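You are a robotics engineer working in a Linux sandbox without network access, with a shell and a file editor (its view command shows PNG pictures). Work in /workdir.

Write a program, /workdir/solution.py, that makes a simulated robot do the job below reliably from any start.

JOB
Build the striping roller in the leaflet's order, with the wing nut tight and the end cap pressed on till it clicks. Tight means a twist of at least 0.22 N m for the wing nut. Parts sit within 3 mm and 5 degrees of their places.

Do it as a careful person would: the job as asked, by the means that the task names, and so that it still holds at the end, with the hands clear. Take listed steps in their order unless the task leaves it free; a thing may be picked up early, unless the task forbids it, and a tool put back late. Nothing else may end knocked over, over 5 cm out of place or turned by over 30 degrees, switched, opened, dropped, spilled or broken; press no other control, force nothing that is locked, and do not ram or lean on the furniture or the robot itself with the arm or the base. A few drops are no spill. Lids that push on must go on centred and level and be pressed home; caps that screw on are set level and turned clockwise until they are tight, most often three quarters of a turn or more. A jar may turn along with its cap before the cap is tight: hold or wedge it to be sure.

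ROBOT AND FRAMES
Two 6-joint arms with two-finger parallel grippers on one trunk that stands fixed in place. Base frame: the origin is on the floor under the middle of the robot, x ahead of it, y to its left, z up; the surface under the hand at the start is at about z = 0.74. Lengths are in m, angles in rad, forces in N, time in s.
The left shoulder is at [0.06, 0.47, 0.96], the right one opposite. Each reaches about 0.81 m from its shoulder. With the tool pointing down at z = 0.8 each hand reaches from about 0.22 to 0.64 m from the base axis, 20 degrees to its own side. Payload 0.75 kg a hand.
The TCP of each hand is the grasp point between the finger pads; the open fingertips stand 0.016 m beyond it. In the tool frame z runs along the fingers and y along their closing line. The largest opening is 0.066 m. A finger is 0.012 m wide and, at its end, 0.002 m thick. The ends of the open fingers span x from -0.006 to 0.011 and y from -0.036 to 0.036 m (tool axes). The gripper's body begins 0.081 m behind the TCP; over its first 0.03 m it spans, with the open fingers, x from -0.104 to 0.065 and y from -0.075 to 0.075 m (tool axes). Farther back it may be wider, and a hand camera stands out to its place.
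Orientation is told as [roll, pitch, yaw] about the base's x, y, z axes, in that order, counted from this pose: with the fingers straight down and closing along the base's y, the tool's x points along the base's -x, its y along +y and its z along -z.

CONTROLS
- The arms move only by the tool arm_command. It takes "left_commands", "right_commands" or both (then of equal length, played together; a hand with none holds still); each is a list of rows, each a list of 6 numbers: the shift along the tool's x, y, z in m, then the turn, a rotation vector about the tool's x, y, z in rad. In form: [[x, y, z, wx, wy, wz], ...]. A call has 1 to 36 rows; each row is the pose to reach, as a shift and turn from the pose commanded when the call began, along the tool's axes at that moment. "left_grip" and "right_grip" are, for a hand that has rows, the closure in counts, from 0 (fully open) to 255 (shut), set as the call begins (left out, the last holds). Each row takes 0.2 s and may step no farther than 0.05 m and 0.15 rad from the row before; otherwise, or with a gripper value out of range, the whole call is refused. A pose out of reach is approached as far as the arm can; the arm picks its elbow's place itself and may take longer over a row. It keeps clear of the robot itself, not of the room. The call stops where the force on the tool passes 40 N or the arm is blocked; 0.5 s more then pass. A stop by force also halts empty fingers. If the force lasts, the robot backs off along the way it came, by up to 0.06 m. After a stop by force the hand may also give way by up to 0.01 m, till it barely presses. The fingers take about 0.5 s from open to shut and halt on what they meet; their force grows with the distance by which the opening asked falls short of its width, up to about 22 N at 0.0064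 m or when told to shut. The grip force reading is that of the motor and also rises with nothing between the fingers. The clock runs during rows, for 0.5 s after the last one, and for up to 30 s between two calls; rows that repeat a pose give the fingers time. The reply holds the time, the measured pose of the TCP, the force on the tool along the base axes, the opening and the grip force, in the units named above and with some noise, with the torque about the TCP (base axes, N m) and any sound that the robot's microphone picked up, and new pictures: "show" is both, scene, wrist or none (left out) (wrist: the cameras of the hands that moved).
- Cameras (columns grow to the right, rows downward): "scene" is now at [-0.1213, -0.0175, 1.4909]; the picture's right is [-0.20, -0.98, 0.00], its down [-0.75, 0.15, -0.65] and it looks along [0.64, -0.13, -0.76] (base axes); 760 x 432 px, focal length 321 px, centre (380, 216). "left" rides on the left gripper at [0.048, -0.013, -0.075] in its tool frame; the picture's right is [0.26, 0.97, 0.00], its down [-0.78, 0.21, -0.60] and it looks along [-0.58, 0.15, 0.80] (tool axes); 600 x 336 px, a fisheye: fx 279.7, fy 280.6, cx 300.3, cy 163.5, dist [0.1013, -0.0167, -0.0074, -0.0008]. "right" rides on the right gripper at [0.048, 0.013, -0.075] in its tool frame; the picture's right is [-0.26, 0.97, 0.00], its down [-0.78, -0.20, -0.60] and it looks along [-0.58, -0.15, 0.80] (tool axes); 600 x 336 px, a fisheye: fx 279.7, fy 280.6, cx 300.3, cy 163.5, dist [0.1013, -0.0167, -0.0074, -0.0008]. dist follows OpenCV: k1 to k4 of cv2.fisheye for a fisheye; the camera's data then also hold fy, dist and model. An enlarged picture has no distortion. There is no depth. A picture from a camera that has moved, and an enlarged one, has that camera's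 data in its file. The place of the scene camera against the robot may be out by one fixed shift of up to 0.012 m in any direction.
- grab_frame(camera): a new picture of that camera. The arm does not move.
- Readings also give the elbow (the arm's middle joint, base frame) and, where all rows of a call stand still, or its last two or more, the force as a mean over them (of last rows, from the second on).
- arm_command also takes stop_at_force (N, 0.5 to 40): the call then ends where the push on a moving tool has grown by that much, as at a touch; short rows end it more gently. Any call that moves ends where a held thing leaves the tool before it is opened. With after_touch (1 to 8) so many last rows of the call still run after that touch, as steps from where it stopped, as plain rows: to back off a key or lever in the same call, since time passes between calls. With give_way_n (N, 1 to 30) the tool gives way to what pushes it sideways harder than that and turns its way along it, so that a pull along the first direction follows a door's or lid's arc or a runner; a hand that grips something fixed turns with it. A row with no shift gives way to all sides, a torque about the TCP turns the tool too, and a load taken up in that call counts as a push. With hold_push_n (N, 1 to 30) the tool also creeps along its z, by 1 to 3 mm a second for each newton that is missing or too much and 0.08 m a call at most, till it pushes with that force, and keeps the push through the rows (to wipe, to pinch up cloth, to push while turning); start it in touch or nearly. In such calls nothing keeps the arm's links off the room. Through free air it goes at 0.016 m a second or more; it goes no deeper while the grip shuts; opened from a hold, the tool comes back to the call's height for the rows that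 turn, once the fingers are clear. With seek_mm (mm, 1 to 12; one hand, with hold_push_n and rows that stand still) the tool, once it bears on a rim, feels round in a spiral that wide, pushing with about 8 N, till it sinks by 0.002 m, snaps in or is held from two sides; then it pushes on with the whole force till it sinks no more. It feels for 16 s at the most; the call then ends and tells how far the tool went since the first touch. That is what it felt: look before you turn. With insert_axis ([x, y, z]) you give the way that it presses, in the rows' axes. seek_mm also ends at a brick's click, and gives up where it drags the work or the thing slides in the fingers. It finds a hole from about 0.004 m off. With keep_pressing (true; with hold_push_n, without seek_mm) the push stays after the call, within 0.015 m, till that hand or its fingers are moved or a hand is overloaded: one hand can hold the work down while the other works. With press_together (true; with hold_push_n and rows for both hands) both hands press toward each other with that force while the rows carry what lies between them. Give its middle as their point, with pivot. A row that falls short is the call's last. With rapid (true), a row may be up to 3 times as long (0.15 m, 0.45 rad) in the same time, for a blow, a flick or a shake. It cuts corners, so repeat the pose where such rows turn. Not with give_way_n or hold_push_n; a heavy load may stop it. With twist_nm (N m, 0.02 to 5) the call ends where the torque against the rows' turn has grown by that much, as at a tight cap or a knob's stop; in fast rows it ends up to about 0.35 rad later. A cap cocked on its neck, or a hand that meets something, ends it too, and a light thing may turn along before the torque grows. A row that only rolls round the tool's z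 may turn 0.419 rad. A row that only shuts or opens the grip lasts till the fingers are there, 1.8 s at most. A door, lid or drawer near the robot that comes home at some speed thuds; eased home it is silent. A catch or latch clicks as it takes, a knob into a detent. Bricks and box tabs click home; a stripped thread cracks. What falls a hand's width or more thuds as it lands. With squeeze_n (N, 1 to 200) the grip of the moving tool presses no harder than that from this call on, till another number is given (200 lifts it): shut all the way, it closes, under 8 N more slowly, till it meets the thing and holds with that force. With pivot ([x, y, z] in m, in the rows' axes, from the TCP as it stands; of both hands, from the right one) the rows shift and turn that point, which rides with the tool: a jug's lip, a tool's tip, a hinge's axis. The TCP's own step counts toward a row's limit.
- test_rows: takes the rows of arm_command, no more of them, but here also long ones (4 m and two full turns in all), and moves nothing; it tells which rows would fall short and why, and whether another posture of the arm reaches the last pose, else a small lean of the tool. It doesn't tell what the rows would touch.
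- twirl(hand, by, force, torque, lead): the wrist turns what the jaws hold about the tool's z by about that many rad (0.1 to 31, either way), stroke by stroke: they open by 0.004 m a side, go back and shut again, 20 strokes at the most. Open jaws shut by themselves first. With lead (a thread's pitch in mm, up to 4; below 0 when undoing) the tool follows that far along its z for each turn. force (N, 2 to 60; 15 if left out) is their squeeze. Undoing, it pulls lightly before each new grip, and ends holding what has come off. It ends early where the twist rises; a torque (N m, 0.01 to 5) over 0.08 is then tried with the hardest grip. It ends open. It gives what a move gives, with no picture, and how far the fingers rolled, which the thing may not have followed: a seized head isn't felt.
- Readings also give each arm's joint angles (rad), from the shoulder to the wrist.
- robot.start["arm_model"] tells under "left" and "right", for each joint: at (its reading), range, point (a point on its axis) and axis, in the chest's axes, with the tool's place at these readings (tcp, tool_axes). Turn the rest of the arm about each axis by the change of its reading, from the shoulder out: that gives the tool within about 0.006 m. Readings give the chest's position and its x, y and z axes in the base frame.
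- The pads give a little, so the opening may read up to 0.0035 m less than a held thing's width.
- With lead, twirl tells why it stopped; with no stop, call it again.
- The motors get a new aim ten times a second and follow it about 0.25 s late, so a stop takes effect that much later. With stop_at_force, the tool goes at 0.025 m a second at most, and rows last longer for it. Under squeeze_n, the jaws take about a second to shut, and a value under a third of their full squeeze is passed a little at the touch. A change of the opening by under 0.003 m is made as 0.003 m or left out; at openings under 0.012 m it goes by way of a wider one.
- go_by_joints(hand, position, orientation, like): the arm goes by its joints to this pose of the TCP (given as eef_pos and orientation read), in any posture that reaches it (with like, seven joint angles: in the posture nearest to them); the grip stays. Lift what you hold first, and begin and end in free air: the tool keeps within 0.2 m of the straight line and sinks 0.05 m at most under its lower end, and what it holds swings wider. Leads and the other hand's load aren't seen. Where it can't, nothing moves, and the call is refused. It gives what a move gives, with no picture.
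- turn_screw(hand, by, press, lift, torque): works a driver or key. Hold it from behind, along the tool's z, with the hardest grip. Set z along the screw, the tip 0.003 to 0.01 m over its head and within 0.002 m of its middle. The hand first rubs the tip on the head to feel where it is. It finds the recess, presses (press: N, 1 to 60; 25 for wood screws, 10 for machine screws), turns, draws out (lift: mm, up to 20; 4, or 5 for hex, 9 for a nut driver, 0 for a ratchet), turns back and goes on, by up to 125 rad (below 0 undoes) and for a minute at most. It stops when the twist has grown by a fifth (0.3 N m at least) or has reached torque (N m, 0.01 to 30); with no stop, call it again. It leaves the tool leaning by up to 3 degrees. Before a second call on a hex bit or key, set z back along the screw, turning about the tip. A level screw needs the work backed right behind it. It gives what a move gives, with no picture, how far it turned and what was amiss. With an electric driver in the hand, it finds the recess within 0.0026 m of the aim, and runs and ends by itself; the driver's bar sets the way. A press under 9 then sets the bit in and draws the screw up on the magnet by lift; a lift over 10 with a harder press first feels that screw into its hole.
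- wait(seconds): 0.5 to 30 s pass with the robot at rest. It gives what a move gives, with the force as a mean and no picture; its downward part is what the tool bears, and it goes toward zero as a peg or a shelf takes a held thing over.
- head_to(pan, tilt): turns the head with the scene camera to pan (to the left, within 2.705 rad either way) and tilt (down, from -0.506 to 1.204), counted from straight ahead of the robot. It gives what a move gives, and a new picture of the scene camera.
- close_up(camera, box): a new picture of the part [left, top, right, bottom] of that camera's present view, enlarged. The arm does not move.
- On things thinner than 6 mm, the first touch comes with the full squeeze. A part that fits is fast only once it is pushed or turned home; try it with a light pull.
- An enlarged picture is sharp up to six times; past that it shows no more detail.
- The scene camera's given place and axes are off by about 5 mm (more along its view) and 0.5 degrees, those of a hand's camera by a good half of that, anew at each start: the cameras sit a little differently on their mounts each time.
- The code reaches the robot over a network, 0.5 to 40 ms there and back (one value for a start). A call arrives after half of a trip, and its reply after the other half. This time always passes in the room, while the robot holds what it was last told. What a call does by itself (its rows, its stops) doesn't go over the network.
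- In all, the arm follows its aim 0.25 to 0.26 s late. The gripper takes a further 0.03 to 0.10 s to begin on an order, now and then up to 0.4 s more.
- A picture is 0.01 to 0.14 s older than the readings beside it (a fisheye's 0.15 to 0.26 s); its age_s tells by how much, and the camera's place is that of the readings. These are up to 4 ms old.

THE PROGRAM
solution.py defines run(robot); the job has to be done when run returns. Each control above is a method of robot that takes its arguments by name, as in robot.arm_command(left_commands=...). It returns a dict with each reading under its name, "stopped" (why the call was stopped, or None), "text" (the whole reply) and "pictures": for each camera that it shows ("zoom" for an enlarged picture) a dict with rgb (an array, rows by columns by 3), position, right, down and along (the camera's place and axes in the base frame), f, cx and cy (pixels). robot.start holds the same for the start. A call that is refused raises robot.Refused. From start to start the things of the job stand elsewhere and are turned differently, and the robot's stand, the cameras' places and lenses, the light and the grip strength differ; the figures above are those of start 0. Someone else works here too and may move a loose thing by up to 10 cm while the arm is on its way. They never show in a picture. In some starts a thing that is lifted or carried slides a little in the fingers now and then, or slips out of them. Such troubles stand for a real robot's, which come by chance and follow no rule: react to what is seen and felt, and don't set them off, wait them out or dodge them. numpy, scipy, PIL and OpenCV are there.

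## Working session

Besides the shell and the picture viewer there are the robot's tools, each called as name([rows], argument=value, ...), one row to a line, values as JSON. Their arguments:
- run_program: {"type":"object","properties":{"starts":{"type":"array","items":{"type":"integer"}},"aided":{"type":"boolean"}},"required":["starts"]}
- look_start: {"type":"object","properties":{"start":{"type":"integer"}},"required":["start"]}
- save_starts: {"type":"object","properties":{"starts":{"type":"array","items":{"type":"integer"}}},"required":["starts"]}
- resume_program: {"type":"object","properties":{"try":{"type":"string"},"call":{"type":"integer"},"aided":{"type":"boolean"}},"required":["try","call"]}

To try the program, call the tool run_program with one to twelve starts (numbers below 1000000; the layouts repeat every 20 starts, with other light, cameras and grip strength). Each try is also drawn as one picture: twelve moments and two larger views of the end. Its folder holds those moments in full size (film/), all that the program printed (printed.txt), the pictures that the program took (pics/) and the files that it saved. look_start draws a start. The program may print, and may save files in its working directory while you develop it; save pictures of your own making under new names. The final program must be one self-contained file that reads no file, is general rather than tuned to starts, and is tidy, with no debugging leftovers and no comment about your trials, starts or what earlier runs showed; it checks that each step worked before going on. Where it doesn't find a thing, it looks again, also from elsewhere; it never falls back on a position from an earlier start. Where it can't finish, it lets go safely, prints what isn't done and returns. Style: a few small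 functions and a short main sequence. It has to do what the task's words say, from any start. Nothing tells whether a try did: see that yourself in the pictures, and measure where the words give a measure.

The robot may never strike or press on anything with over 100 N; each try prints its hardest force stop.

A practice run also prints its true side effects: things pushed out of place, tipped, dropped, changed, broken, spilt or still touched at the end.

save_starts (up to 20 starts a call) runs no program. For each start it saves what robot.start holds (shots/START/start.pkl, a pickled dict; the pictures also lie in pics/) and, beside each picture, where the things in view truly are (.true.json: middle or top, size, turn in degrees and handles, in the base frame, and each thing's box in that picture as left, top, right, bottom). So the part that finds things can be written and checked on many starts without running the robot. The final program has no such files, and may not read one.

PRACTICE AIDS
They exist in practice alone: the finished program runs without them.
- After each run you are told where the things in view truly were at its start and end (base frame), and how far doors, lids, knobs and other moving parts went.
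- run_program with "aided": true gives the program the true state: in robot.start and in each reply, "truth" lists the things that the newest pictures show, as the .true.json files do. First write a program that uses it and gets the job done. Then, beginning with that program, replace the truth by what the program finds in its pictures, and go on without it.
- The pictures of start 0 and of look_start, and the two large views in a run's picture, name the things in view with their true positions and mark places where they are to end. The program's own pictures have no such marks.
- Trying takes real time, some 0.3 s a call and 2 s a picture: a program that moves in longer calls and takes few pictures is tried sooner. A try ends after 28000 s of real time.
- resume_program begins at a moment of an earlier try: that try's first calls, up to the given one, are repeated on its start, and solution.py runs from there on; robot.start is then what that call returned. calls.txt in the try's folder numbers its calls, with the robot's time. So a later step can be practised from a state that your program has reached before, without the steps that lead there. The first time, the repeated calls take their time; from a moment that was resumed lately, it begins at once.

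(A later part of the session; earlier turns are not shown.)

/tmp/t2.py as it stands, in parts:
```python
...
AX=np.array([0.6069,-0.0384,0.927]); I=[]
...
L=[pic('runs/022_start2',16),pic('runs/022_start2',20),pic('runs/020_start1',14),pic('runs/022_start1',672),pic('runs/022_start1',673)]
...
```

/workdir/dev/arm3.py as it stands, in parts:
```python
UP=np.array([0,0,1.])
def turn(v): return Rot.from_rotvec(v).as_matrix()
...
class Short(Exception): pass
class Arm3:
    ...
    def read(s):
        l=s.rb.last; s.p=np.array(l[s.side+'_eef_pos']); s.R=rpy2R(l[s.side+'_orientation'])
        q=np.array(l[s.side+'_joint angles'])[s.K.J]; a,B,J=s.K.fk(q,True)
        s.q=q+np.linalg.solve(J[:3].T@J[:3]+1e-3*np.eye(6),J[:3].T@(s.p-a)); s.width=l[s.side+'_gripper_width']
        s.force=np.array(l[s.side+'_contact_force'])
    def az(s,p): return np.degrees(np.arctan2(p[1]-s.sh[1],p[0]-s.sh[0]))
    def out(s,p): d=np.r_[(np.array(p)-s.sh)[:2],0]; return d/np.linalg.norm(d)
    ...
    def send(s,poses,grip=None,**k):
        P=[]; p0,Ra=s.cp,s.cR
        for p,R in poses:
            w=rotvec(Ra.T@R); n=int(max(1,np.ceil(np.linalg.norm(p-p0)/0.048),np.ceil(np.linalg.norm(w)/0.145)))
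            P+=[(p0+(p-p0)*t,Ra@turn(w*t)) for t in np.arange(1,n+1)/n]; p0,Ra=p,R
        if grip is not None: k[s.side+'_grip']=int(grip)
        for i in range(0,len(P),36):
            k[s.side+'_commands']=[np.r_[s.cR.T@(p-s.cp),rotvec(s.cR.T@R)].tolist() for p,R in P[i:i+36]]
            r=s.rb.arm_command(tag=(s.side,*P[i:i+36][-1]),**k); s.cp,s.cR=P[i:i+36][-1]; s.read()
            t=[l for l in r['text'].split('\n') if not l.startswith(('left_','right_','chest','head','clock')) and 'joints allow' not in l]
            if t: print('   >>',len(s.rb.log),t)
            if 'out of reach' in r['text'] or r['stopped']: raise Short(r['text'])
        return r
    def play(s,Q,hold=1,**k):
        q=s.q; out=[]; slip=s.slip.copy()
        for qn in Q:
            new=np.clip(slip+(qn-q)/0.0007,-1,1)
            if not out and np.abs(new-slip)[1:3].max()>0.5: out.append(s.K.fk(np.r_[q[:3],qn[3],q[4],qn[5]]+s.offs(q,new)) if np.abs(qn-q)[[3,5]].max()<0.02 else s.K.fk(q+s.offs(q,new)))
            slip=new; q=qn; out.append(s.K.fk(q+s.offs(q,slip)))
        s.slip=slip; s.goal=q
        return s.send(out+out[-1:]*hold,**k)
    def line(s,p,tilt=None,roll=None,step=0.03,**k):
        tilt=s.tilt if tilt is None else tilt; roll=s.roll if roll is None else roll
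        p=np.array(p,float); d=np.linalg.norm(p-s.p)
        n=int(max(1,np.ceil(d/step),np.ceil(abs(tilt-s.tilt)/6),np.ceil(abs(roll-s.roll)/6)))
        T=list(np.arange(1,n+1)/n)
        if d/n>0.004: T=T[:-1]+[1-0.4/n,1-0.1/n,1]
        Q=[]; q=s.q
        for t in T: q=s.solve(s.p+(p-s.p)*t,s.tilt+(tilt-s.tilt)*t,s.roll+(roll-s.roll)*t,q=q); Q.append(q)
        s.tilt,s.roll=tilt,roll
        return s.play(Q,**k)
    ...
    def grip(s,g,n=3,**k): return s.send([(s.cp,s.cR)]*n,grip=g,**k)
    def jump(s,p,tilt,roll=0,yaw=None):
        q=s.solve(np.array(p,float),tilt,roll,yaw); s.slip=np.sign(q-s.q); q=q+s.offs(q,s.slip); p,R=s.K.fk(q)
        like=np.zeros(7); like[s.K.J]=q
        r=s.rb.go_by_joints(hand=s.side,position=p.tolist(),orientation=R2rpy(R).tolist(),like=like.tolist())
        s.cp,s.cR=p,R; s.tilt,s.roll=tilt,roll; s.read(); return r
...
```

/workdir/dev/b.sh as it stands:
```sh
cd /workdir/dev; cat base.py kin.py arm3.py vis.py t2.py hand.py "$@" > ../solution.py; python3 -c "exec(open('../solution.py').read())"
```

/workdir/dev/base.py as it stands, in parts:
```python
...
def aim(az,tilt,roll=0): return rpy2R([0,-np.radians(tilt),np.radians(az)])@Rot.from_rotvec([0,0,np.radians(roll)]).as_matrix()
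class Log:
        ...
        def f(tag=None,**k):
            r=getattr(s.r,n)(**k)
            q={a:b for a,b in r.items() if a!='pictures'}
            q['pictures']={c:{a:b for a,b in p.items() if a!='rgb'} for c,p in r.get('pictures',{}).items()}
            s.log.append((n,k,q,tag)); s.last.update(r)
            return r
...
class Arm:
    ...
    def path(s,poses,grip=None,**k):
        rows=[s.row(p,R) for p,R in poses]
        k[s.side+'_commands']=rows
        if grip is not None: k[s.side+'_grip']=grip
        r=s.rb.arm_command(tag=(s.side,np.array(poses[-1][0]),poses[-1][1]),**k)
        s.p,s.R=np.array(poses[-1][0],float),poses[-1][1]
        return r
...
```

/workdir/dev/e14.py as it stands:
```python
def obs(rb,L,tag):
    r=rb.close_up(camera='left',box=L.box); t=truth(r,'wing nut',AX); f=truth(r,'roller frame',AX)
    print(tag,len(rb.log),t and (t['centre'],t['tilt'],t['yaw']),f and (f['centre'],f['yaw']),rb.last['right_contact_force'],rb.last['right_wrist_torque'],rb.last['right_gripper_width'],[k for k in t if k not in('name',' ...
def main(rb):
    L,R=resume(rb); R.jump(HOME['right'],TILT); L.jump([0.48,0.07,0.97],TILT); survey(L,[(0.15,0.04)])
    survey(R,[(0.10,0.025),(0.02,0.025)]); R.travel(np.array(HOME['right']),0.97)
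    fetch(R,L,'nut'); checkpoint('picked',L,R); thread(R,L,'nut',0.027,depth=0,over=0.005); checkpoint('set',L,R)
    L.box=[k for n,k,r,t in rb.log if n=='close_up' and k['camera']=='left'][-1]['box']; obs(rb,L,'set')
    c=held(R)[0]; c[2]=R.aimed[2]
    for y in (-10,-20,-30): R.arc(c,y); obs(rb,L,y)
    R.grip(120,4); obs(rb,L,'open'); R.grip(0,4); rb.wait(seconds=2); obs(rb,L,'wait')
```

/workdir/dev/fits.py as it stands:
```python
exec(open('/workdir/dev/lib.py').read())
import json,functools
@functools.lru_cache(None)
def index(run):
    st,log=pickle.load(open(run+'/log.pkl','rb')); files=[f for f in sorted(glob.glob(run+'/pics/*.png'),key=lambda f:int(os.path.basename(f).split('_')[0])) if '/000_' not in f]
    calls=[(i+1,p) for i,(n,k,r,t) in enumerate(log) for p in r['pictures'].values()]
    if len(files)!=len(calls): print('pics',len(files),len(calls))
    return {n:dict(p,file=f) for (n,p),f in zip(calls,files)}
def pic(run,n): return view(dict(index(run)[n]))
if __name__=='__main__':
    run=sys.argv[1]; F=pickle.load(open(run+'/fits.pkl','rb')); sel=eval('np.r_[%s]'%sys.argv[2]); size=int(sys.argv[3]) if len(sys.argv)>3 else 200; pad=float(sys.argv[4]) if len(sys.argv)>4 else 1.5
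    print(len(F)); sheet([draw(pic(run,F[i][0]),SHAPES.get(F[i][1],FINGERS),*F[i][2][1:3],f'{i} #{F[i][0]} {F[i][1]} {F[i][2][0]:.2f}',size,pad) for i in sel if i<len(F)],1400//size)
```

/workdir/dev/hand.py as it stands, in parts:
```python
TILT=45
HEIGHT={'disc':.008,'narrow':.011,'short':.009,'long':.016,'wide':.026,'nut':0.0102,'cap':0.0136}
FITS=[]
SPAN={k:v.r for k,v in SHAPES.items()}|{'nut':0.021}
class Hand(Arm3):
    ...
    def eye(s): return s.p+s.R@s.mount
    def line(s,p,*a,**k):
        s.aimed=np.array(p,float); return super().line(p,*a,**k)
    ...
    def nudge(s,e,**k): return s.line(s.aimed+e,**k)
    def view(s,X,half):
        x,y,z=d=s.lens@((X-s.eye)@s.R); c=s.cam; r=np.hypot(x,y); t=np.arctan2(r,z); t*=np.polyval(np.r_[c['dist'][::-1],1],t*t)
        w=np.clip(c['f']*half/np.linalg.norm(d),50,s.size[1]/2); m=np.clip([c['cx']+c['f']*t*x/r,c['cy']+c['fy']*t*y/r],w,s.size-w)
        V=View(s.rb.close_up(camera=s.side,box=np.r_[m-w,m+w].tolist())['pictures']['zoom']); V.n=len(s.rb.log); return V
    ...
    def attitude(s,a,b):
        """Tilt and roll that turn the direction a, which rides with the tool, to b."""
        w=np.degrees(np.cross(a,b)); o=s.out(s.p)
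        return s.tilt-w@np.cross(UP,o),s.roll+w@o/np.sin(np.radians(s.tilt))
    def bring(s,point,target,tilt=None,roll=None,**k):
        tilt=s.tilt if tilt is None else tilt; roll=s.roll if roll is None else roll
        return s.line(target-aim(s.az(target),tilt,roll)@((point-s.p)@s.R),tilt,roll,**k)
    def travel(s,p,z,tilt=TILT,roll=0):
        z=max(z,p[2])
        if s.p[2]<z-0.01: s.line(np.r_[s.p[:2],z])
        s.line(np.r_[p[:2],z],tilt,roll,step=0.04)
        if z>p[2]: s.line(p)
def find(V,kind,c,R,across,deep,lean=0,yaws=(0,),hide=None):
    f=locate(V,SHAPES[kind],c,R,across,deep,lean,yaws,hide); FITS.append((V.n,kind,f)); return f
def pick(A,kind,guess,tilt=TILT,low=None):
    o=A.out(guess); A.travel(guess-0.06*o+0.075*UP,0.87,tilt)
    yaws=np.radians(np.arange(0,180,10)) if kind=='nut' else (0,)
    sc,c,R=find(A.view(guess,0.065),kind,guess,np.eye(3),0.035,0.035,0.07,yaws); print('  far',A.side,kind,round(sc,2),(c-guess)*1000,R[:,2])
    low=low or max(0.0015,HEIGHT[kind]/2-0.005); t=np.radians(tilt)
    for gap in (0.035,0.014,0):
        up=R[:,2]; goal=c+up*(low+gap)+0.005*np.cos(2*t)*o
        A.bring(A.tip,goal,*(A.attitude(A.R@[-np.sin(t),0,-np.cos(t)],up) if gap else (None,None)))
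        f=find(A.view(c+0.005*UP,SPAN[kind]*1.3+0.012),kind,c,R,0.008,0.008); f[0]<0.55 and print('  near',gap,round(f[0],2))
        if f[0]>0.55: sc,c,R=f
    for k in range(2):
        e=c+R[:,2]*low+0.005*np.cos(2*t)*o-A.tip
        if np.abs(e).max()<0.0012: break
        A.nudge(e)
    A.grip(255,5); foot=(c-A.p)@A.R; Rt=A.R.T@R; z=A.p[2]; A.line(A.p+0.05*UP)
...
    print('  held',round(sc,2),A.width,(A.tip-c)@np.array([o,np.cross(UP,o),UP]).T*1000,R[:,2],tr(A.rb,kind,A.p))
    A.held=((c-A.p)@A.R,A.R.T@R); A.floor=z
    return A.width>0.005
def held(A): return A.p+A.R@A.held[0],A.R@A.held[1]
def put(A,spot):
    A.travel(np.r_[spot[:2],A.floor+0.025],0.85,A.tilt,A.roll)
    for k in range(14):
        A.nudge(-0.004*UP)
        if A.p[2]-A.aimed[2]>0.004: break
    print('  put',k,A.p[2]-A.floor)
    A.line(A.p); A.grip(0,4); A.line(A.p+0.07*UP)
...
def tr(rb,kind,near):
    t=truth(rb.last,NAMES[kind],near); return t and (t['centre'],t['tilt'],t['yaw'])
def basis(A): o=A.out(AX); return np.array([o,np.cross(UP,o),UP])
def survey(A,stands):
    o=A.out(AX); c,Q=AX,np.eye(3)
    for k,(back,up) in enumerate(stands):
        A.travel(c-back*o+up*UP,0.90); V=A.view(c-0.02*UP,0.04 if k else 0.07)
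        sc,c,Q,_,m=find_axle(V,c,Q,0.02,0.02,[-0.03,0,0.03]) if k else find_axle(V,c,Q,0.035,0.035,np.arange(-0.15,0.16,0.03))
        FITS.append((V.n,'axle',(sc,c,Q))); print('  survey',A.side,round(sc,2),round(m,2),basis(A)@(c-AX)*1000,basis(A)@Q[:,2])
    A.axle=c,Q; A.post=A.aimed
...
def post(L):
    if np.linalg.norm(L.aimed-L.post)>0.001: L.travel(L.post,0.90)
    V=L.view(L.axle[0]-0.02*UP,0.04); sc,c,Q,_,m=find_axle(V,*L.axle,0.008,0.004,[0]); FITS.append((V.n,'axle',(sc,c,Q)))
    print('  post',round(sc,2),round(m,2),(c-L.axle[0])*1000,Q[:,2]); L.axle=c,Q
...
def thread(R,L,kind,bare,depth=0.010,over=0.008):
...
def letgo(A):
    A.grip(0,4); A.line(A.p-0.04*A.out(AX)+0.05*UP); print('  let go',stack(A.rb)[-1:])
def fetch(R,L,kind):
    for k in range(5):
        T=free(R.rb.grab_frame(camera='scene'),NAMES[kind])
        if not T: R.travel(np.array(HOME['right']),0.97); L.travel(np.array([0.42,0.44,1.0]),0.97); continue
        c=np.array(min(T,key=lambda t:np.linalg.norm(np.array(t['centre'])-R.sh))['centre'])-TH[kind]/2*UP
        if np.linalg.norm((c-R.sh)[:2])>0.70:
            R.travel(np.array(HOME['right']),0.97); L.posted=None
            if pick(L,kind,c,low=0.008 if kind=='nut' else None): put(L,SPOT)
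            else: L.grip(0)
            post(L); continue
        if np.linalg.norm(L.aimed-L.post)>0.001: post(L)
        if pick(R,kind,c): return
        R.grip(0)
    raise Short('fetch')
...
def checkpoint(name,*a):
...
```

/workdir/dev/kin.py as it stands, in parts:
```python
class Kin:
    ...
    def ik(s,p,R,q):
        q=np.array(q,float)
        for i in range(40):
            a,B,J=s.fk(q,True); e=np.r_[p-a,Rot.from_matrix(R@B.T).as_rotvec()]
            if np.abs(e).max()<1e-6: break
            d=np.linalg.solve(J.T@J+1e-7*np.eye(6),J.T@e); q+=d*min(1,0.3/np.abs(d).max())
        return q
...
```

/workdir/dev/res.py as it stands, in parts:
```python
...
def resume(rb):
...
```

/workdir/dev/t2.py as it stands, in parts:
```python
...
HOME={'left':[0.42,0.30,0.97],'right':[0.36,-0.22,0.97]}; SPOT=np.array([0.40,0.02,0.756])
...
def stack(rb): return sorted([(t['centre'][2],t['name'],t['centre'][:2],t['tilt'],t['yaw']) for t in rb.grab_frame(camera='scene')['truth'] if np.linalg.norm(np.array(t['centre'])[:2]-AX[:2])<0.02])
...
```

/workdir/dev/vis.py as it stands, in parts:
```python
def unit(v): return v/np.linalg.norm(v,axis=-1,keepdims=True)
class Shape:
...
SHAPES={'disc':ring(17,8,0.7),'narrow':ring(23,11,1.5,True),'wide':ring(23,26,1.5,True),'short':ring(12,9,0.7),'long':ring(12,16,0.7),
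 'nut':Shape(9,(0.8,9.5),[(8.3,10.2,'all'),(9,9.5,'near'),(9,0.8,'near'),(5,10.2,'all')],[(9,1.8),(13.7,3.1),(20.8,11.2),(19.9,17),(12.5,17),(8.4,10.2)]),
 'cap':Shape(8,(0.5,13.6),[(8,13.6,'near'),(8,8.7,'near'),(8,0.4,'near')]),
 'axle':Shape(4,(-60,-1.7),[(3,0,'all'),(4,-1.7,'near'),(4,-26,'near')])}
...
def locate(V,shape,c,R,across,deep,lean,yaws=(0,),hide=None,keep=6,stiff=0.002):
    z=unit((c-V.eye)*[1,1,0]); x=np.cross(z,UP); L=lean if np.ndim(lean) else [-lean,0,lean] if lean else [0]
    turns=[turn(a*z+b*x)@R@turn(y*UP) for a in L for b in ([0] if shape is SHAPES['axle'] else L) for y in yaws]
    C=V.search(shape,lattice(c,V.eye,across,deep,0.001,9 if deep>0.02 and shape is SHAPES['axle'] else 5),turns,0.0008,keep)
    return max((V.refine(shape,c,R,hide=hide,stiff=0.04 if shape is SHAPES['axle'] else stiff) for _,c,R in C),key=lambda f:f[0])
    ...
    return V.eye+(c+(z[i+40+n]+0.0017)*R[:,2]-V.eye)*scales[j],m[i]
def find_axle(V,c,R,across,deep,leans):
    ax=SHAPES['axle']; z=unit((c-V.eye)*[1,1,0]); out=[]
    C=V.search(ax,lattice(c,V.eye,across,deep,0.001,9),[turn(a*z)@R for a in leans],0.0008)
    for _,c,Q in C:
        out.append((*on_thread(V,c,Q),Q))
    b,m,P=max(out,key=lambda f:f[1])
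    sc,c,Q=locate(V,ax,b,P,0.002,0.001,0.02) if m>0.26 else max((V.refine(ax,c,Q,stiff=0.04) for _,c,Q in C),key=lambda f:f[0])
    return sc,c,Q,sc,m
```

View /workdir/v/a.png

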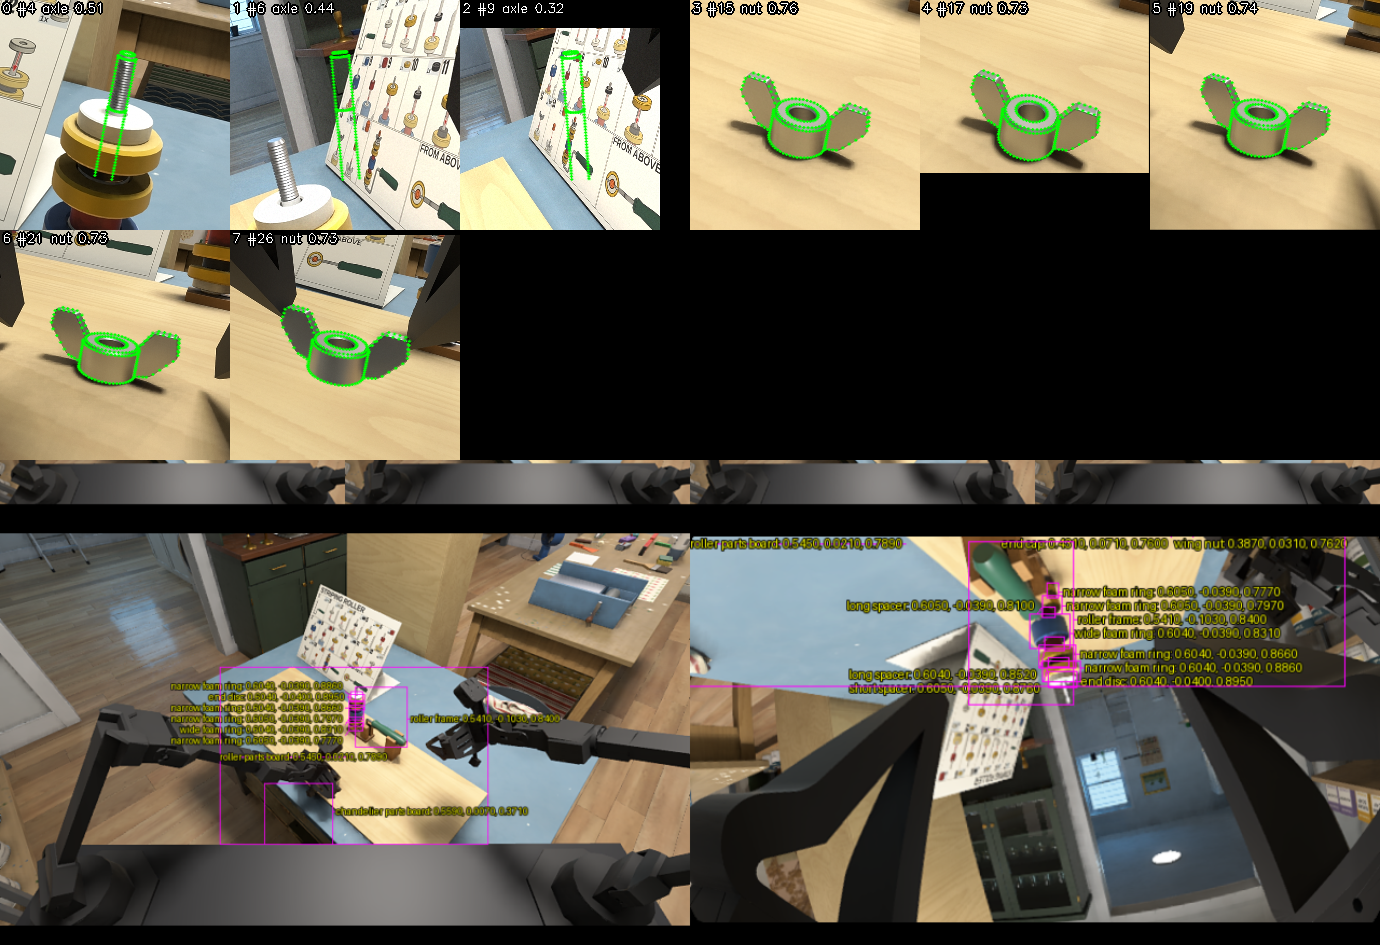

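```bash
cd /workdir; python3 - <<'E'
s=open('dev/hand.py').read()
a=s.index('def pick('); b=s.index('def held(')
s=s[:a]+'''def wrap(a,half=90): return (a+half)%(2*half)-half
def heading(R): return np.degrees(np.arctan2(R[1,0],R[0,0]))
def pick(A,kind,guess,tilt=TILT):
    o=A.out(guess); A.travel(guess-(0.06 if tilt>20 else 0.01)*o+0.075*UP,0.87,tilt)
    yaws=np.radians(np.arange(0,180,10)) if kind=='nut' else (0,)
    sc,c,R=find(A.view(guess,0.065),kind,guess,np.eye(3),0.035,0.035,0.07,yaws); print('  far',A.side,kind,round(sc,2),(c-guess)*1000,R[:,2],round(wrap(A.az(c)-heading(R))))
    low=max(0.0015 if tilt>20 else 0.003,HEIGHT[kind]/2-0.005); t=np.radians(tilt)
    if tilt<20: A.line(A.p,tilt,wrap(A.az(c)-heading(R)),grip=110)
    grasp=lambda:c+R[:,2]*low+0.005*np.cos(2*t)*A.R[:,0]
    for gap in (0.035,0.014,0):
        A.bring(A.tip,grasp()+gap*R[:,2],*(A.attitude(A.R@[-np.sin(t),0,-np.cos(t)],R[:,2]) if gap and tilt>20 else (None,None)))
        w=0.015 if gap>0.02 else 0.008; f=find(A.view(c+0.005*UP,SPAN[kind]*1.3+w+0.004),kind,c,R,w,w); f[0]<0.55 and print('  near',gap,round(f[0],2))
        if f[0]>0.55: sc,c,R=f
    for k in range(2):
        e=grasp()-A.tip
        if np.abs(e).max()<0.0012: break
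        A.nudge(e*0.7)
    A.grip(255,5); foot=(c-A.p)@A.R; Rt=A.R.T@R; z=A.p[2]; A.line(A.p+0.05*UP)
    c=A.p+A.R@foot; sc,c,R=find(A.view(c+0.005*UP,SPAN[kind]*1.3+0.008),kind,c,A.R@Rt,0.005,0.005,0.05)
    print('  held',round(sc,2),A.width,(A.tip-c)@np.array([o,np.cross(UP,o),UP]).T*1000,R[:,2],tr(A.rb,kind,A.p))
    A.held=((c-A.p)@A.R,A.R.T@R); A.floor=z
    return A.width>0.005
'''+s[b:]
s=s.replace("def put(A,spot):\n    A.travel(np.r_[spot[:2],A.floor+0.025],0.85,A.tilt,A.roll)","def put(A,spot,wings=None):\n    roll=A.roll if wings is None else A.roll+wrap(heading(held(A)[1])+A.az(spot)-A.az(A.p)-wings)\n    A.travel(np.r_[spot[:2],A.floor+0.025],0.85,A.tilt,roll)")
s=s.replace("if pick(L,kind,c,low=0.008 if kind=='nut' else None): put(L,SPOT)","if pick(L,kind,c,5 if kind=='nut' else TILT): put(L,SPOT,R.az(SPOT) if kind=='nut' else None)")
s=s.replace("def survey(A,stands):","def survey(A,stands,bare=0.06):").replace("[-0.03,0,0.03]) if k","[-0.03,0,0.03],bare) if k").replace("np.arange(-0.15,0.16,0.03))","np.arange(-0.15,0.16,0.03),bare)")
s=s.replace("find_axle(V,*L.axle,0.008,0.004,[0])","find_axle(V,*L.axle,0.008,0.004,[0],0.028)")
s=s.replace("abs(roll-s.roll)/6","abs(roll-s.roll)/8")
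open('dev/hand.py','w').write(s)
s=open('dev/vis.py').read()
s=s.replace("def find_axle(V,c,R,across,deep,leans):\n    ax=SHAPES['axle'];","def find_axle(V,c,R,across,deep,leans,bare=0.06):\n    ax=Shape(4,(-1000*min(bare,0.06),-1.7),SHAPES['axle'].circles);")
s=s.replace("locate(V,ax,b,P,0.002,0.001,0.02)","locate(V,ax,b,P,0.002,0.001,0.02,stiff=0.04)")
open('dev/vis.py','w').write(s)
s=open('dev/e14.py').read()
s=s.replace("[(0.15,0.04)])","[(0.15,0.04)],0.028)").replace("(0.02,0.025)])","(0.02,0.025)],0.028)")
open('dev/e14.py','w').write(s)
E
sh dev/b.sh res.py e14.py
```

```text
(no output)
```

resume_program(try="024_start2", call=694, aided=true)

```text
start 2: the program crashed; ended at 869 s after 57 calls; force stops 0; side effects: striper nut is still touched; picture: runs/026_start2/film.png
truly, at the start (base frame, m): end disc middle [0.541, 0.18, 0.756], turned -135.0 degrees; narrow foam ring middle [0.658, 0.191, 0.757], turned -135.0 degrees; short spacer middle [0.59, 0.23, 0.756], turned -135.0 degrees; narrow foam ring middle [0.714, 0.247, 0.757], turned -135.0 degrees; long spacer middle [0.336, -0.025, 0.76], turned -135.0 degrees; wide foam ring middle [0.318, -0.148, 0.765], turned -135.0 degrees; long spacer middle [0.29, -0.071, 0.76], turned -135.0 degrees; narrow foam ring middle [0.375, -0.092, 0.757], turned -135.0 degrees; short spacer middle [0.636, 0.276, 0.756], turned -135.0 degrees; narrow foam ring middle [0.689, 0.329, 0.757], turned -135.0 degrees; end disc middle [0.385, 0.025, 0.756], turned -135.0 degrees; wing nut middle [0.488, 0.127, 0.76], turned -135.0 degrees; end cap middle [0.431, 0.071, 0.76], turned -135.0 degrees; roller frame middle [0.541, -0.103, 0.84], turned -135.0 degrees; roller parts board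 middle [0.544, 0.021, 0.789], turned -135.0 degrees
truly, at the end (base frame, m): end disc middle [0.604, -0.039, 0.895], turned -170.0 degrees; narrow foam ring middle [0.604, -0.039, 0.797], turned -167.0 degrees; short spacer middle [0.605, -0.039, 0.787], turned -177.0 degrees; narrow foam ring middle [0.604, -0.039, 0.866], turned 177.0 degrees; long spacer middle [0.605, -0.039, 0.81], turned 163.0 degrees; wide foam ring middle [0.604, -0.039, 0.831], turned -139.0 degrees; long spacer middle [0.604, -0.039, 0.852], turned -153.0 degrees; narrow foam ring middle [0.604, -0.039, 0.777], turned -123.0 degrees; short spacer middle [0.605, -0.039, 0.876], turned -178.0 degrees; narrow foam ring middle [0.604, -0.039, 0.886], turned 166.0 degrees; end disc middle [0.605, -0.039, 0.768], turned -177.0 degrees; wing nut middle [0.396, 0.014, 0.811], turned -123.0 degrees; end cap middle [0.431, 0.071, 0.76], turned -135.0 degrees; roller parts board middle [0.545, 0.021, 0.789], turned -135.0 degrees; roller frame middle [0.541, -0.103, 0.84], turned -135.0 degrees
Traceback (most recent call last):
  File "solution.py", line 517, in run
    try: main(rb)
         ~~~~^^^^
  File "solution.py", line 538, in main
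    fetch(R,L,'nut'); checkpoint('picked',L,R); thread(R,L,'nut',0.027,depth=0,over=0.005); checkpoint('set',L,R)
                      ~~~~~~~~~~^^^^^^^^^^^^^^
  File "solution.py", line 521, in checkpoint
    pickle.dump([x.__getstate__() for x in a],open(name+'.ck','wb')); print('CHECKPOINT',name,len(a[0].rb.log))
    ~~~~~~~~~~~^^^^^^^^^^^^^^^^^^^^^^^^^^^^^^^^^^^^^^^^^^^^^^^^^^^^^
_pickle.PicklingError: Can't pickle <class '<run_path>.Kin'>: import of module '<run_path>' failed
```

```bash
cd /workdir; cat runs/026*/log.txt
```

```text
  survey left 0.69 0.28 [-1.557  -0.4579 -3.8504] [ 0.0233 -0.0033  0.9997]
  survey right 0.74 0.3 [-8.6425 10.2532 -8.6095] [-0.0122  0.0431  0.999 ]
  survey right 0.59 0.29 [-7.7519  7.4671 -5.0073] [-0.0294  0.0424  0.9987]
  far left nut 0.74 [-1.2691  0.9982  1.5546] [ 0.0293 -0.0135  0.9995] -83
  held 0.63 0.017 [-0.7764 -5.505   4.9723] [0.0007 0.0206 0.9998] ([0.489, 0.127, 0.812], 2, -135.0)
  put 7 -0.0008000000000000229
  post 0.7 0.28 [-0.8724  0.7632  0.1919] [0.0112 0.0017 0.9999]
  far right nut 0.75 [-11.1406  -2.1989  -7.7778] [-0.0062  0.0394  0.9992] -4
  held 0.6 0.0168 [ 0.2073 -0.0515  0.7936] [-0.0054  0.0361  0.9993] ([0.396, 0.014, 0.811], 1, -123.0)
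```

```bash
cd /workdir; sed -i "s/pickle.dump(\[x.__getstate__() for x in a\],open(name+'.ck','wb')); print/print/" dev/hand.py; sh dev/b.sh res.py e14.py
```

```text
(no output)
```

resume_program(try="024_start2", call=694, aided=true)

```text
start 2: the program ran to its end; ended at 897 s after 85 calls; force stops 0; side effects: none; picture: runs/027_start2/film.png
truly, at the start (base frame, m): end disc middle [0.541, 0.18, 0.756], turned -135.0 degrees; narrow foam ring middle [0.658, 0.191, 0.757], turned -135.0 degrees; short spacer middle [0.59, 0.23, 0.756], turned -135.0 degrees; narrow foam ring middle [0.714, 0.247, 0.757], turned -135.0 degrees; long spacer middle [0.336, -0.025, 0.76], turned -135.0 degrees; wide foam ring middle [0.318, -0.148, 0.765], turned -135.0 degrees; long spacer middle [0.29, -0.071, 0.76], turned -135.0 degrees; narrow foam ring middle [0.375, -0.092, 0.757], turned -135.0 degrees; short spacer middle [0.636, 0.276, 0.756], turned -135.0 degrees; narrow foam ring middle [0.689, 0.329, 0.757], turned -135.0 degrees; end disc middle [0.385, 0.025, 0.756], turned -135.0 degrees; wing nut middle [0.488, 0.127, 0.76], turned -135.0 degrees; end cap middle [0.431, 0.071, 0.76], turned -135.0 degrees; roller frame middle [0.541, -0.103, 0.84], turned -135.0 degrees; roller parts board middle [0.544, 0.021, 0.789], turned -135.0 degrees
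truly, at the end (base frame, m): end disc middle [0.605, -0.04, 0.895], turned -170.0 degrees; narrow foam ring middle [0.605, -0.039, 0.797], turned -167.0 degrees; narrow foam ring middle [0.604, -0.039, 0.866], turned 177.0 degrees; long spacer middle [0.605, -0.039, 0.81], turned 163.0 degrees; wide foam ring middle [0.604, -0.039, 0.831], turned -139.0 degrees; long spacer middle [0.604, -0.039, 0.852], turned -153.0 degrees; narrow foam ring middle [0.605, -0.039, 0.777], turned -123.0 degrees; short spacer middle [0.605, -0.039, 0.876], turned -178.0 degrees; narrow foam ring middle [0.604, -0.039, 0.886], turned 166.0 degrees; end disc middle [0.605, -0.039, 0.768], turned -176.0 degrees; wing nut middle [0.604, -0.039, 0.916], turned -164.0 degrees; end cap middle [0.431, 0.071, 0.76], turned -135.0 degrees; roller frame middle [0.541, -0.103, 0.84], turned -135.0 degrees; roller parts board middle [0.545, 0.021, 0.789], turned -135.0 degrees; striping roller leaflet middle [0.959, -0.01, 0.873], turned -138.0 degrees
```

```bash
cd /workdir; tail -n +9 runs/027*/log.txt
```

```text
  held 0.58 0.0168 [-1.0116 -0.019   3.0112] [0.0142 0.014  0.9998] ([0.397, 0.014, 0.809], 3, -122.0)
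CHECKPOINT picked 55
   0 [0.56 0.93 0.37 0.69] e [ 2.4 -0.6] gap 15.5 lean [ 3.9 -0.4] T [  5.6  -2.4 -15.5] 3
   1 [0.58 0.91 0.35 0.67] e [-0.8  0.3] gap 5.7 lean [-0.3 -0.3] T [ 1.9 -0.7 -6.5] 1
     peck 6 [ 0.5 -0.2  0.1] [ 0.5 -0.3 -8.9]
   2 [0.59 0.96 0.34 0.75] e [-0.7 -0. ] gap -4.6 lean [-0.1 -0.5] T [ 1.9 -0.7  4.5] 1
CHECKPOINT set 73
set 74 ([0.605, -0.039, 0.931], 1, -134.0) ([0.541, -0.103, 0.84], -135.0) [-4.6, -3.6, 0.9] [0.19, -0.1, 0.03] 0.0168 ['foot_top_z']
-10 76 ([0.605, -0.039, 0.931], 1, -144.0) ([0.541, -0.103, 0.84], -135.0) [-10.1, -9.6, -1.9] [0.18, -0.13, 0.06] 0.0168 
-20 78 ([0.603, -0.038, 0.93], 1, -153.0) ([0.54, -0.103, 0.84], -135.0) [-8.0, -8.8, -1.5] [0.18, -0.08, 0.11] 0.0168 
-30 80 ([0.602, -0.038, 0.93], 2, -163.0) ([0.54, -0.103, 0.84], -135.0) [-7.6, -9.7, -1.1] [0.21, -0.08, 0.11] 0.0168 
open 82 ([0.604, -0.039, 0.916], 0, -164.0) ([0.541, -0.103, 0.84], -135.0) [-9.2, -9.3, -0.4] [0.2, -0.06, 0.08] 0.0348 
wait 85 ([0.604, -0.039, 0.916], 0, -164.0) ([0.541, -0.103, 0.84], -135.0) [-6.1, -5.6, 0.4] [0.06, 0.0, 0.05] 0.066 
```

```bash
cd /workdir; python3 - <<'E'
s=open('dev/arm3.py').read()
s=s.replace("            if 'out of reach' in r['text'] or r['stopped']: raise Short(r['text'])","            if 'out of reach' in r['text']: raise Short(r['text'])\n            if r['stopped']: s.cp,s.cR=s.p,s.R; break")
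open('dev/arm3.py','w').write(s)
E
cat > dev/nut.py <<'E'
SWING=33
def stance(R,c,up,yaw,low,q):
    """Joints that set the fingertips on both sides of the upright through c."""
    o=R.out(c); o=unit(o-up*(o@up)); T=np.array([o,np.cross(up,o),up]).T@aim(yaw,TILT)
    return R.K.ik(c+low*up-T@R.corner,T,q)
def sweep(R,centre,up,y0,y1,step,low=0.003,sink=0,**k):
    n=int(np.ceil(abs(y1-y0)/step)); Q=[]; q=R.q
    for i,y in enumerate(np.linspace(y0,y1,n+1)[min(n,1):]): q=stance(R,centre(y),up,y,low-sink*min(1,(i+1)/3),q); Q.append(q)
    return R.play(Q,**k)
def see_nut(R,c,up,w,across,yaws):
    o=R.out(c); o=unit(o-up*(o@up)); B=np.array([o,np.cross(up,o),up]).T
    V=R.view(c+0.008*UP,0.03+across); f=locate(V,SHAPES['nut'],c,B@turn(np.radians(w)*UP),across,across,0,np.radians(yaws),stiff=0.04); FITS.append((V.n,'nut',f))
    return f[0],f[1],wrap(heading(B.T@f[2])),f[2][:,2]
def plan(w):
    hub=min(SWING,w+25) if w<SWING+26 else -99; tips=wrap(w+90); tips=min(SWING,tips+5) if tips<SWING+10 else -99
    return max(hub,tips)
def screw(R,twist=0.3,n=60):
    rb=R.rb; a,Q=R.axle; up=Q[:,2]; c=a-0.0195*up; R.travel(c+0.05*UP,0.96,R.tilt,R.roll); R.bring(R.tip,c+0.02*UP)
    sc,c,w,u=see_nut(R,c,up,0,0.008,np.arange(0,180,10)); print('nut',round(sc,2),(c-a)*1000,w); R.bring(R.tip,c+0.003*UP)
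    Y=[-SWING,0,SWING]; C={}; y=0
    for y1 in (0,-SWING/2,-SWING,SWING/2,SWING):
        c=C.get(0,c) if y1==SWING/2 else c
        sweep(R,lambda t:c,up,y,y1,8); y=y1; sc,c,w,u=see_nut(R,c,up,w,0.005,[-10,0,10]); C[y]=c
        print('  cal',y,round(sc,2),basis(R)@(c-a)*1000,round(w,1),basis(R)@u,tr(rb,'nut',AX))
    Y=np.array(list(C)); P=np.polyfit(Y,np.array(list(C.values())),2); off=np.zeros(3); centre=lambda t:np.array([t*t,t,1])@P+off
    for k in range(n):
        for j in range(3):
            y0=plan(w); sweep(R,centre,up,y,y0,8,**({'grip':0} if R.width<0.06 else {})); y=y0
            sc,c,w,u=see_nut(R,centre(y),up,w,0.004,[-15,0,15]); d=c-centre(y); off+=d*[0.3,0.3,1]
            if abs(plan(w)-y)<8: break
        e=basis(R)@(c+0.003*up-R.tip); t0=tr(rb,'nut',AX)
        R.grip(255,4); wd=R.width; r=sweep(R,centre,up,y,-SWING,5,sink=0.001,twist_nm=twist)
        y1=wrap(np.degrees(np.arctan2(R.R[1,2],R.R[0,2]))-R.az(c),180); 
        print(k,len(rb.log),'sc %.2f w %.0f y %.0f->%.0f'%(sc,w,y,y1),'z %.2f'%((c-a)[2]*1000),'e',np.round(e*1000,1),t0,wd,R.width,r['right_contact_force'],r['right_wrist_torque'])
        if r['stopped']: return
        R.grip(0,3); w=wrap(w-SWING-y); y=-SWING
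E
cat > dev/e14.py <<'E'
def main(rb):
    L,R=resume(rb); R.jump(HOME['right'],TILT); L.jump([0.48,0.07,0.97],TILT); survey(L,[(0.15,0.04)],0.028)
    survey(R,[(0.10,0.025),(0.02,0.025)],0.028); R.travel(np.array(HOME['right']),0.97)
    fetch(R,L,'nut'); thread(R,L,'nut',0.027,depth=0.006); letgo(R); checkpoint('set',L,R); print(R.axle,R.roll,R.tilt)
    L.travel(np.array([0.42,0.3,1.0]),0.97); screw(R)
    r=rb.wait(seconds=2); print(r['right_contact_force'],r['right_wrist_torque']); R.grip(0,4); print(stack(rb)[-2:])
E
sh dev/b.sh res.py nut.py e14.py
```

```text
(no output)
```

resume_program(try="024_start2", call=694, aided=true)

```text
start 2: the program ran to its end; ended at 1049 s after 181 calls; force stops 0; side effects: none; picture: runs/028_start2/film.png
truly, at the start (base frame, m): end disc middle [0.541, 0.18, 0.756], turned -135.0 degrees; narrow foam ring middle [0.658, 0.191, 0.757], turned -135.0 degrees; short spacer middle [0.59, 0.23, 0.756], turned -135.0 degrees; narrow foam ring middle [0.714, 0.247, 0.757], turned -135.0 degrees; long spacer middle [0.336, -0.025, 0.76], turned -135.0 degrees; wide foam ring middle [0.318, -0.148, 0.765], turned -135.0 degrees; long spacer middle [0.29, -0.071, 0.76], turned -135.0 degrees; narrow foam ring middle [0.375, -0.092, 0.757], turned -135.0 degrees; short spacer middle [0.636, 0.276, 0.756], turned -135.0 degrees; narrow foam ring middle [0.689, 0.329, 0.757], turned -135.0 degrees; end disc middle [0.385, 0.025, 0.756], turned -135.0 degrees; wing nut middle [0.488, 0.127, 0.76], turned -135.0 degrees; end cap middle [0.431, 0.071, 0.76], turned -135.0 degrees; roller frame middle [0.541, -0.103, 0.84], turned -135.0 degrees; roller parts board middle [0.544, 0.021, 0.789],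 turned -135.0 degrees
truly, at the end (base frame, m): end disc middle [0.604, -0.038, 0.895], turned -168.0 degrees; narrow foam ring middle [0.604, -0.04, 0.797], turned -168.0 degrees; narrow foam ring middle [0.604, -0.039, 0.866], turned 176.0 degrees; long spacer middle [0.604, -0.04, 0.811], turned 162.0 degrees; wide foam ring middle [0.604, -0.04, 0.831], turned -138.0 degrees; long spacer middle [0.604, -0.039, 0.852], turned -153.0 degrees; narrow foam ring middle [0.604, -0.039, 0.777], turned -123.0 degrees; short spacer middle [0.604, -0.039, 0.876], turned -176.0 degrees; narrow foam ring middle [0.604, -0.039, 0.886], turned 162.0 degrees; end disc middle [0.604, -0.039, 0.768], turned -176.0 degrees; wing nut middle [0.604, -0.039, 0.913], turned -140.0 degrees; end cap middle [0.431, 0.071, 0.76], turned -135.0 degrees; roller frame middle [0.541, -0.103, 0.84], turned -135.0 degrees; roller parts board middle [0.545, 0.021, 0.789], turned -135.0 degrees; striping roller leaflet middle [0.959, -0.01, 0.873], turned -138.0 degrees
```

```bash
cd /workdir; tail -n +10 runs/028*/log.txt | cut -c1-190
```

```text
   0 [0.36 0.86 0.34 0.58] e [-0.8 -0.8] gap 11.2 lean [ 1.5 -4.3] T [  2.   -2.1 -11.5] 0
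   1 [0.38 0.89 0.33 0.64] e [0.2 0.3] gap 6.6 lean [-1.1 -0. ] T [ 2.5  0.1 -6.5] 4
     peck 7 [-0.4 -0.3 -3. ] [  0.3   0.5 -12. ]
   2 [0.37 0.83 0.34 0.78] e [-0.1  0.3] gap -8.7 lean [-0.4 -1.3] T [2.5 0.1 8.5] 4
  let go [(0.916, 'wing nut', [0.605, -0.04], 0, -135.0)]
CHECKPOINT set 79
(array([ 0.6004, -0.0358,  0.9215]), array([[ 1.    , -0.    , -0.0048],
       [ 0.0003,  0.9985,  0.0555],
       [ 0.0047, -0.0555,  0.9984]])) 0.11088690324969974 42.03354013716273
nut 0.6 [ -1.0903  -3.5463 -19.6771] 9.080407761460393
  cal 0 0.58 [ -2.7712  -0.354  -19.9982] 8.9 [0.0324 0.0488 0.9983] ([0.605, -0.04, 0.916], 0, -135.0)
  cal -16.5 0.53 [  1.1316  -3.2607 -16.7473] 8.3 [0.0278 0.0463 0.9985] ([0.605, -0.04, 0.916], 0, -135.0)
  cal -33 0.57 [  2.909   -3.8327 -14.4886] 7.7 [0.0256 0.0511 0.9984] ([0.605, -0.04, 0.916], 0, -135.0)
  cal 16.5 0.6 [ -4.6408   0.4024 -20.7037] 8.1 [0.0311 0.0389 0.9988] ([0.605, -0.04, 0.916], 0, -135.0)
  cal 33 0.5 [ -4.9293  -1.8787 -21.0123] 7.7 [0.0352 0.043  0.9985] ([0.605, -0.04, 0.916], 0, -135.0)
0 100 sc 0.49 w 8 y 33->-36 z -21.68 e [-0.1 -0.2 -0.3] ([0.605, -0.04, 0.916], 0, -135.0) 0.0158 0.0158 [-10.4, -11.7, 2.3] [0.16, -0.07, 0.18]
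1 105 sc 0.65 w -58 y 33->-36 z -21.98 e [0.9 4.1 2.3] ([0.605, -0.039, 0.915], 0, 163.0) 0.0406 0.0406 [-11.8, -11.3, 0.4] [0.08, -0.12, 0.19]
2 114 sc 0.48 w 72 y 33->-36 z -21.64 e [-1.2  3.2  0.8] ([0.605, -0.039, 0.915], 0, 100.0) 0.0158 0.0158 [-9.9, -12.5, 1.5] [0.17, -0.17, 0.16]
3 121 sc 0.51 w -9 y 16->-36 z -22.07 e [-0.6 -2.7 -0.6] ([0.604, -0.039, 0.915], 0, 28.0) 0.0158 0.0158 [-10.8, -13.1, 1.3] [0.15, -0.05, 0.14]
4 126 sc 0.64 w -58 y 33->-36 z -22.35 e [0.6 3.9 2.9] ([0.604, -0.039, 0.915], 0, -18.0) 0.0406 0.0406 [-11.6, -12.6, 0.0] [0.09, -0.07, 0.18]
5 135 sc 0.43 w 56 y 33->-36 z -22.46 e [1.1 4.7 0.2] ([0.605, -0.04, 0.915], 0, -82.0) 0.0158 0.0158 [-9.7, -12.3, 0.7] [0.16, -0.14, 0.15]
6 140 sc 0.47 w -9 y 15->-36 z -22.34 e [0.1 5.1 1.3] ([0.604, -0.039, 0.914], 0, -151.0) 0.0158 0.0158 [-11.0, -11.8, 1.3] [0.18, -0.15, 0.21]
7 145 sc 0.64 w -57 y 33->-36 z -22.67 e [-0.1  3.9  1.9] ([0.605, -0.039, 0.914], 0, 163.0) 0.0406 0.0406 [-10.5, -12.7, 1.1] [0.06, -0.09, 0.18]
8 152 sc 0.54 w 72 y -13->-36 z -19.30 e [ 0.6 -2.8  1.5] ([0.605, -0.039, 0.914], 0, 99.0) 0.0158 0.0158 [-11.1, -12.6, -0.7] [0.2, -0.12, 0.17]
9 157 sc 0.48 w 37 y 33->-36 z -22.92 e [-0.8  3.7  1.5] ([0.605, -0.039, 0.914], 0, 27.0) 0.0158 0.0158 [-11.3, -11.8, 0.7] [0.16, -0.13, 0.17]
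10 166 sc 0.55 w 16 y 26->-36 z -23.34 e [-0.8  3.7  2.8] ([0.605, -0.04, 0.914], 0, -17.0) 0.0403 0.0403 [-11.0, -12.5, 0.1] [0.11, -0.08, 0.18]
11 171 sc 0.59 w -43 y -18->-36 z -19.09 e [ 0.3  2.  -0.6] ([0.605, -0.04, 0.913], 0, -74.0) 0.0406 0.0406 [-11.1, -12.7, 0.3] [0.12, -0.08, 0.18]
   >> 178 ['stopped in row 1 (right hand): the held thing left the tool; the commanded pose is now the measured one']
12 178 sc 0.53 w -43 y -18->-21 z -18.47 e [ 0.1 -2.6  2.7] ([0.604, -0.039, 0.913], 0, -86.0) 0.0386 0.0158 [3.5, 3.9, 3.9] [-0.21, 0.09, -0.12]
[2.6, 1.7, 0.7] [-0.02, -0.1, 0.02]
[(0.895, 'end disc', [0.604, -0.038], 0, -168.0), (0.913, 'wing nut', [0.604, -0.039], 0, -140.0)]
```

```bash
cd /workdir; python3 - <<'E'
import os,glob
f=sorted(glob.glob('runs/028_start2/pics/*.png')); t0=os.path.getmtime(f[0]); print([(os.path.basename(x)[:4],round(os.path.getmtime(x)-t0)) for x in f[::4]])
E
sed -n '795,815p' runs/028_start2/calls.txt | tr '\n' ';'; python3 dev/fits.py runs/028_start2 "13:15,18:19,-31:-4" 230 1.5
```

```text
[('755_', 0), ('766_', 0), ('776_', 0), ('800_', 0), ('813_', 0), ('826_', 0), ('840_', 0), ('848_', 0), ('862_', 0), ('877_', 0), ('891_', 0), ('909_', 0), ('923_', 0)]
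795 920.2 s arm_command;796 922.9 s arm_command;797 922.9 s close_up;798 924.6 s arm_command;799 928.4 s arm_command;800 929.7 s arm_command;801 932.4 s arm_command;802 932.5 s close_up;803 934.7 s arm_command;804 934.7 s close_up;805 937.0 s arm_command;806 937.0 s close_up;807 938.8 s arm_command;808 944.2 s arm_command;809 945.7 s arm_command;810 948.3 s arm_command;811 948.4 s close_up;812 949.8 s arm_command;813 949.8 s close_up;814 951.7 s arm_command;815 954.4 s arm_command;54
```

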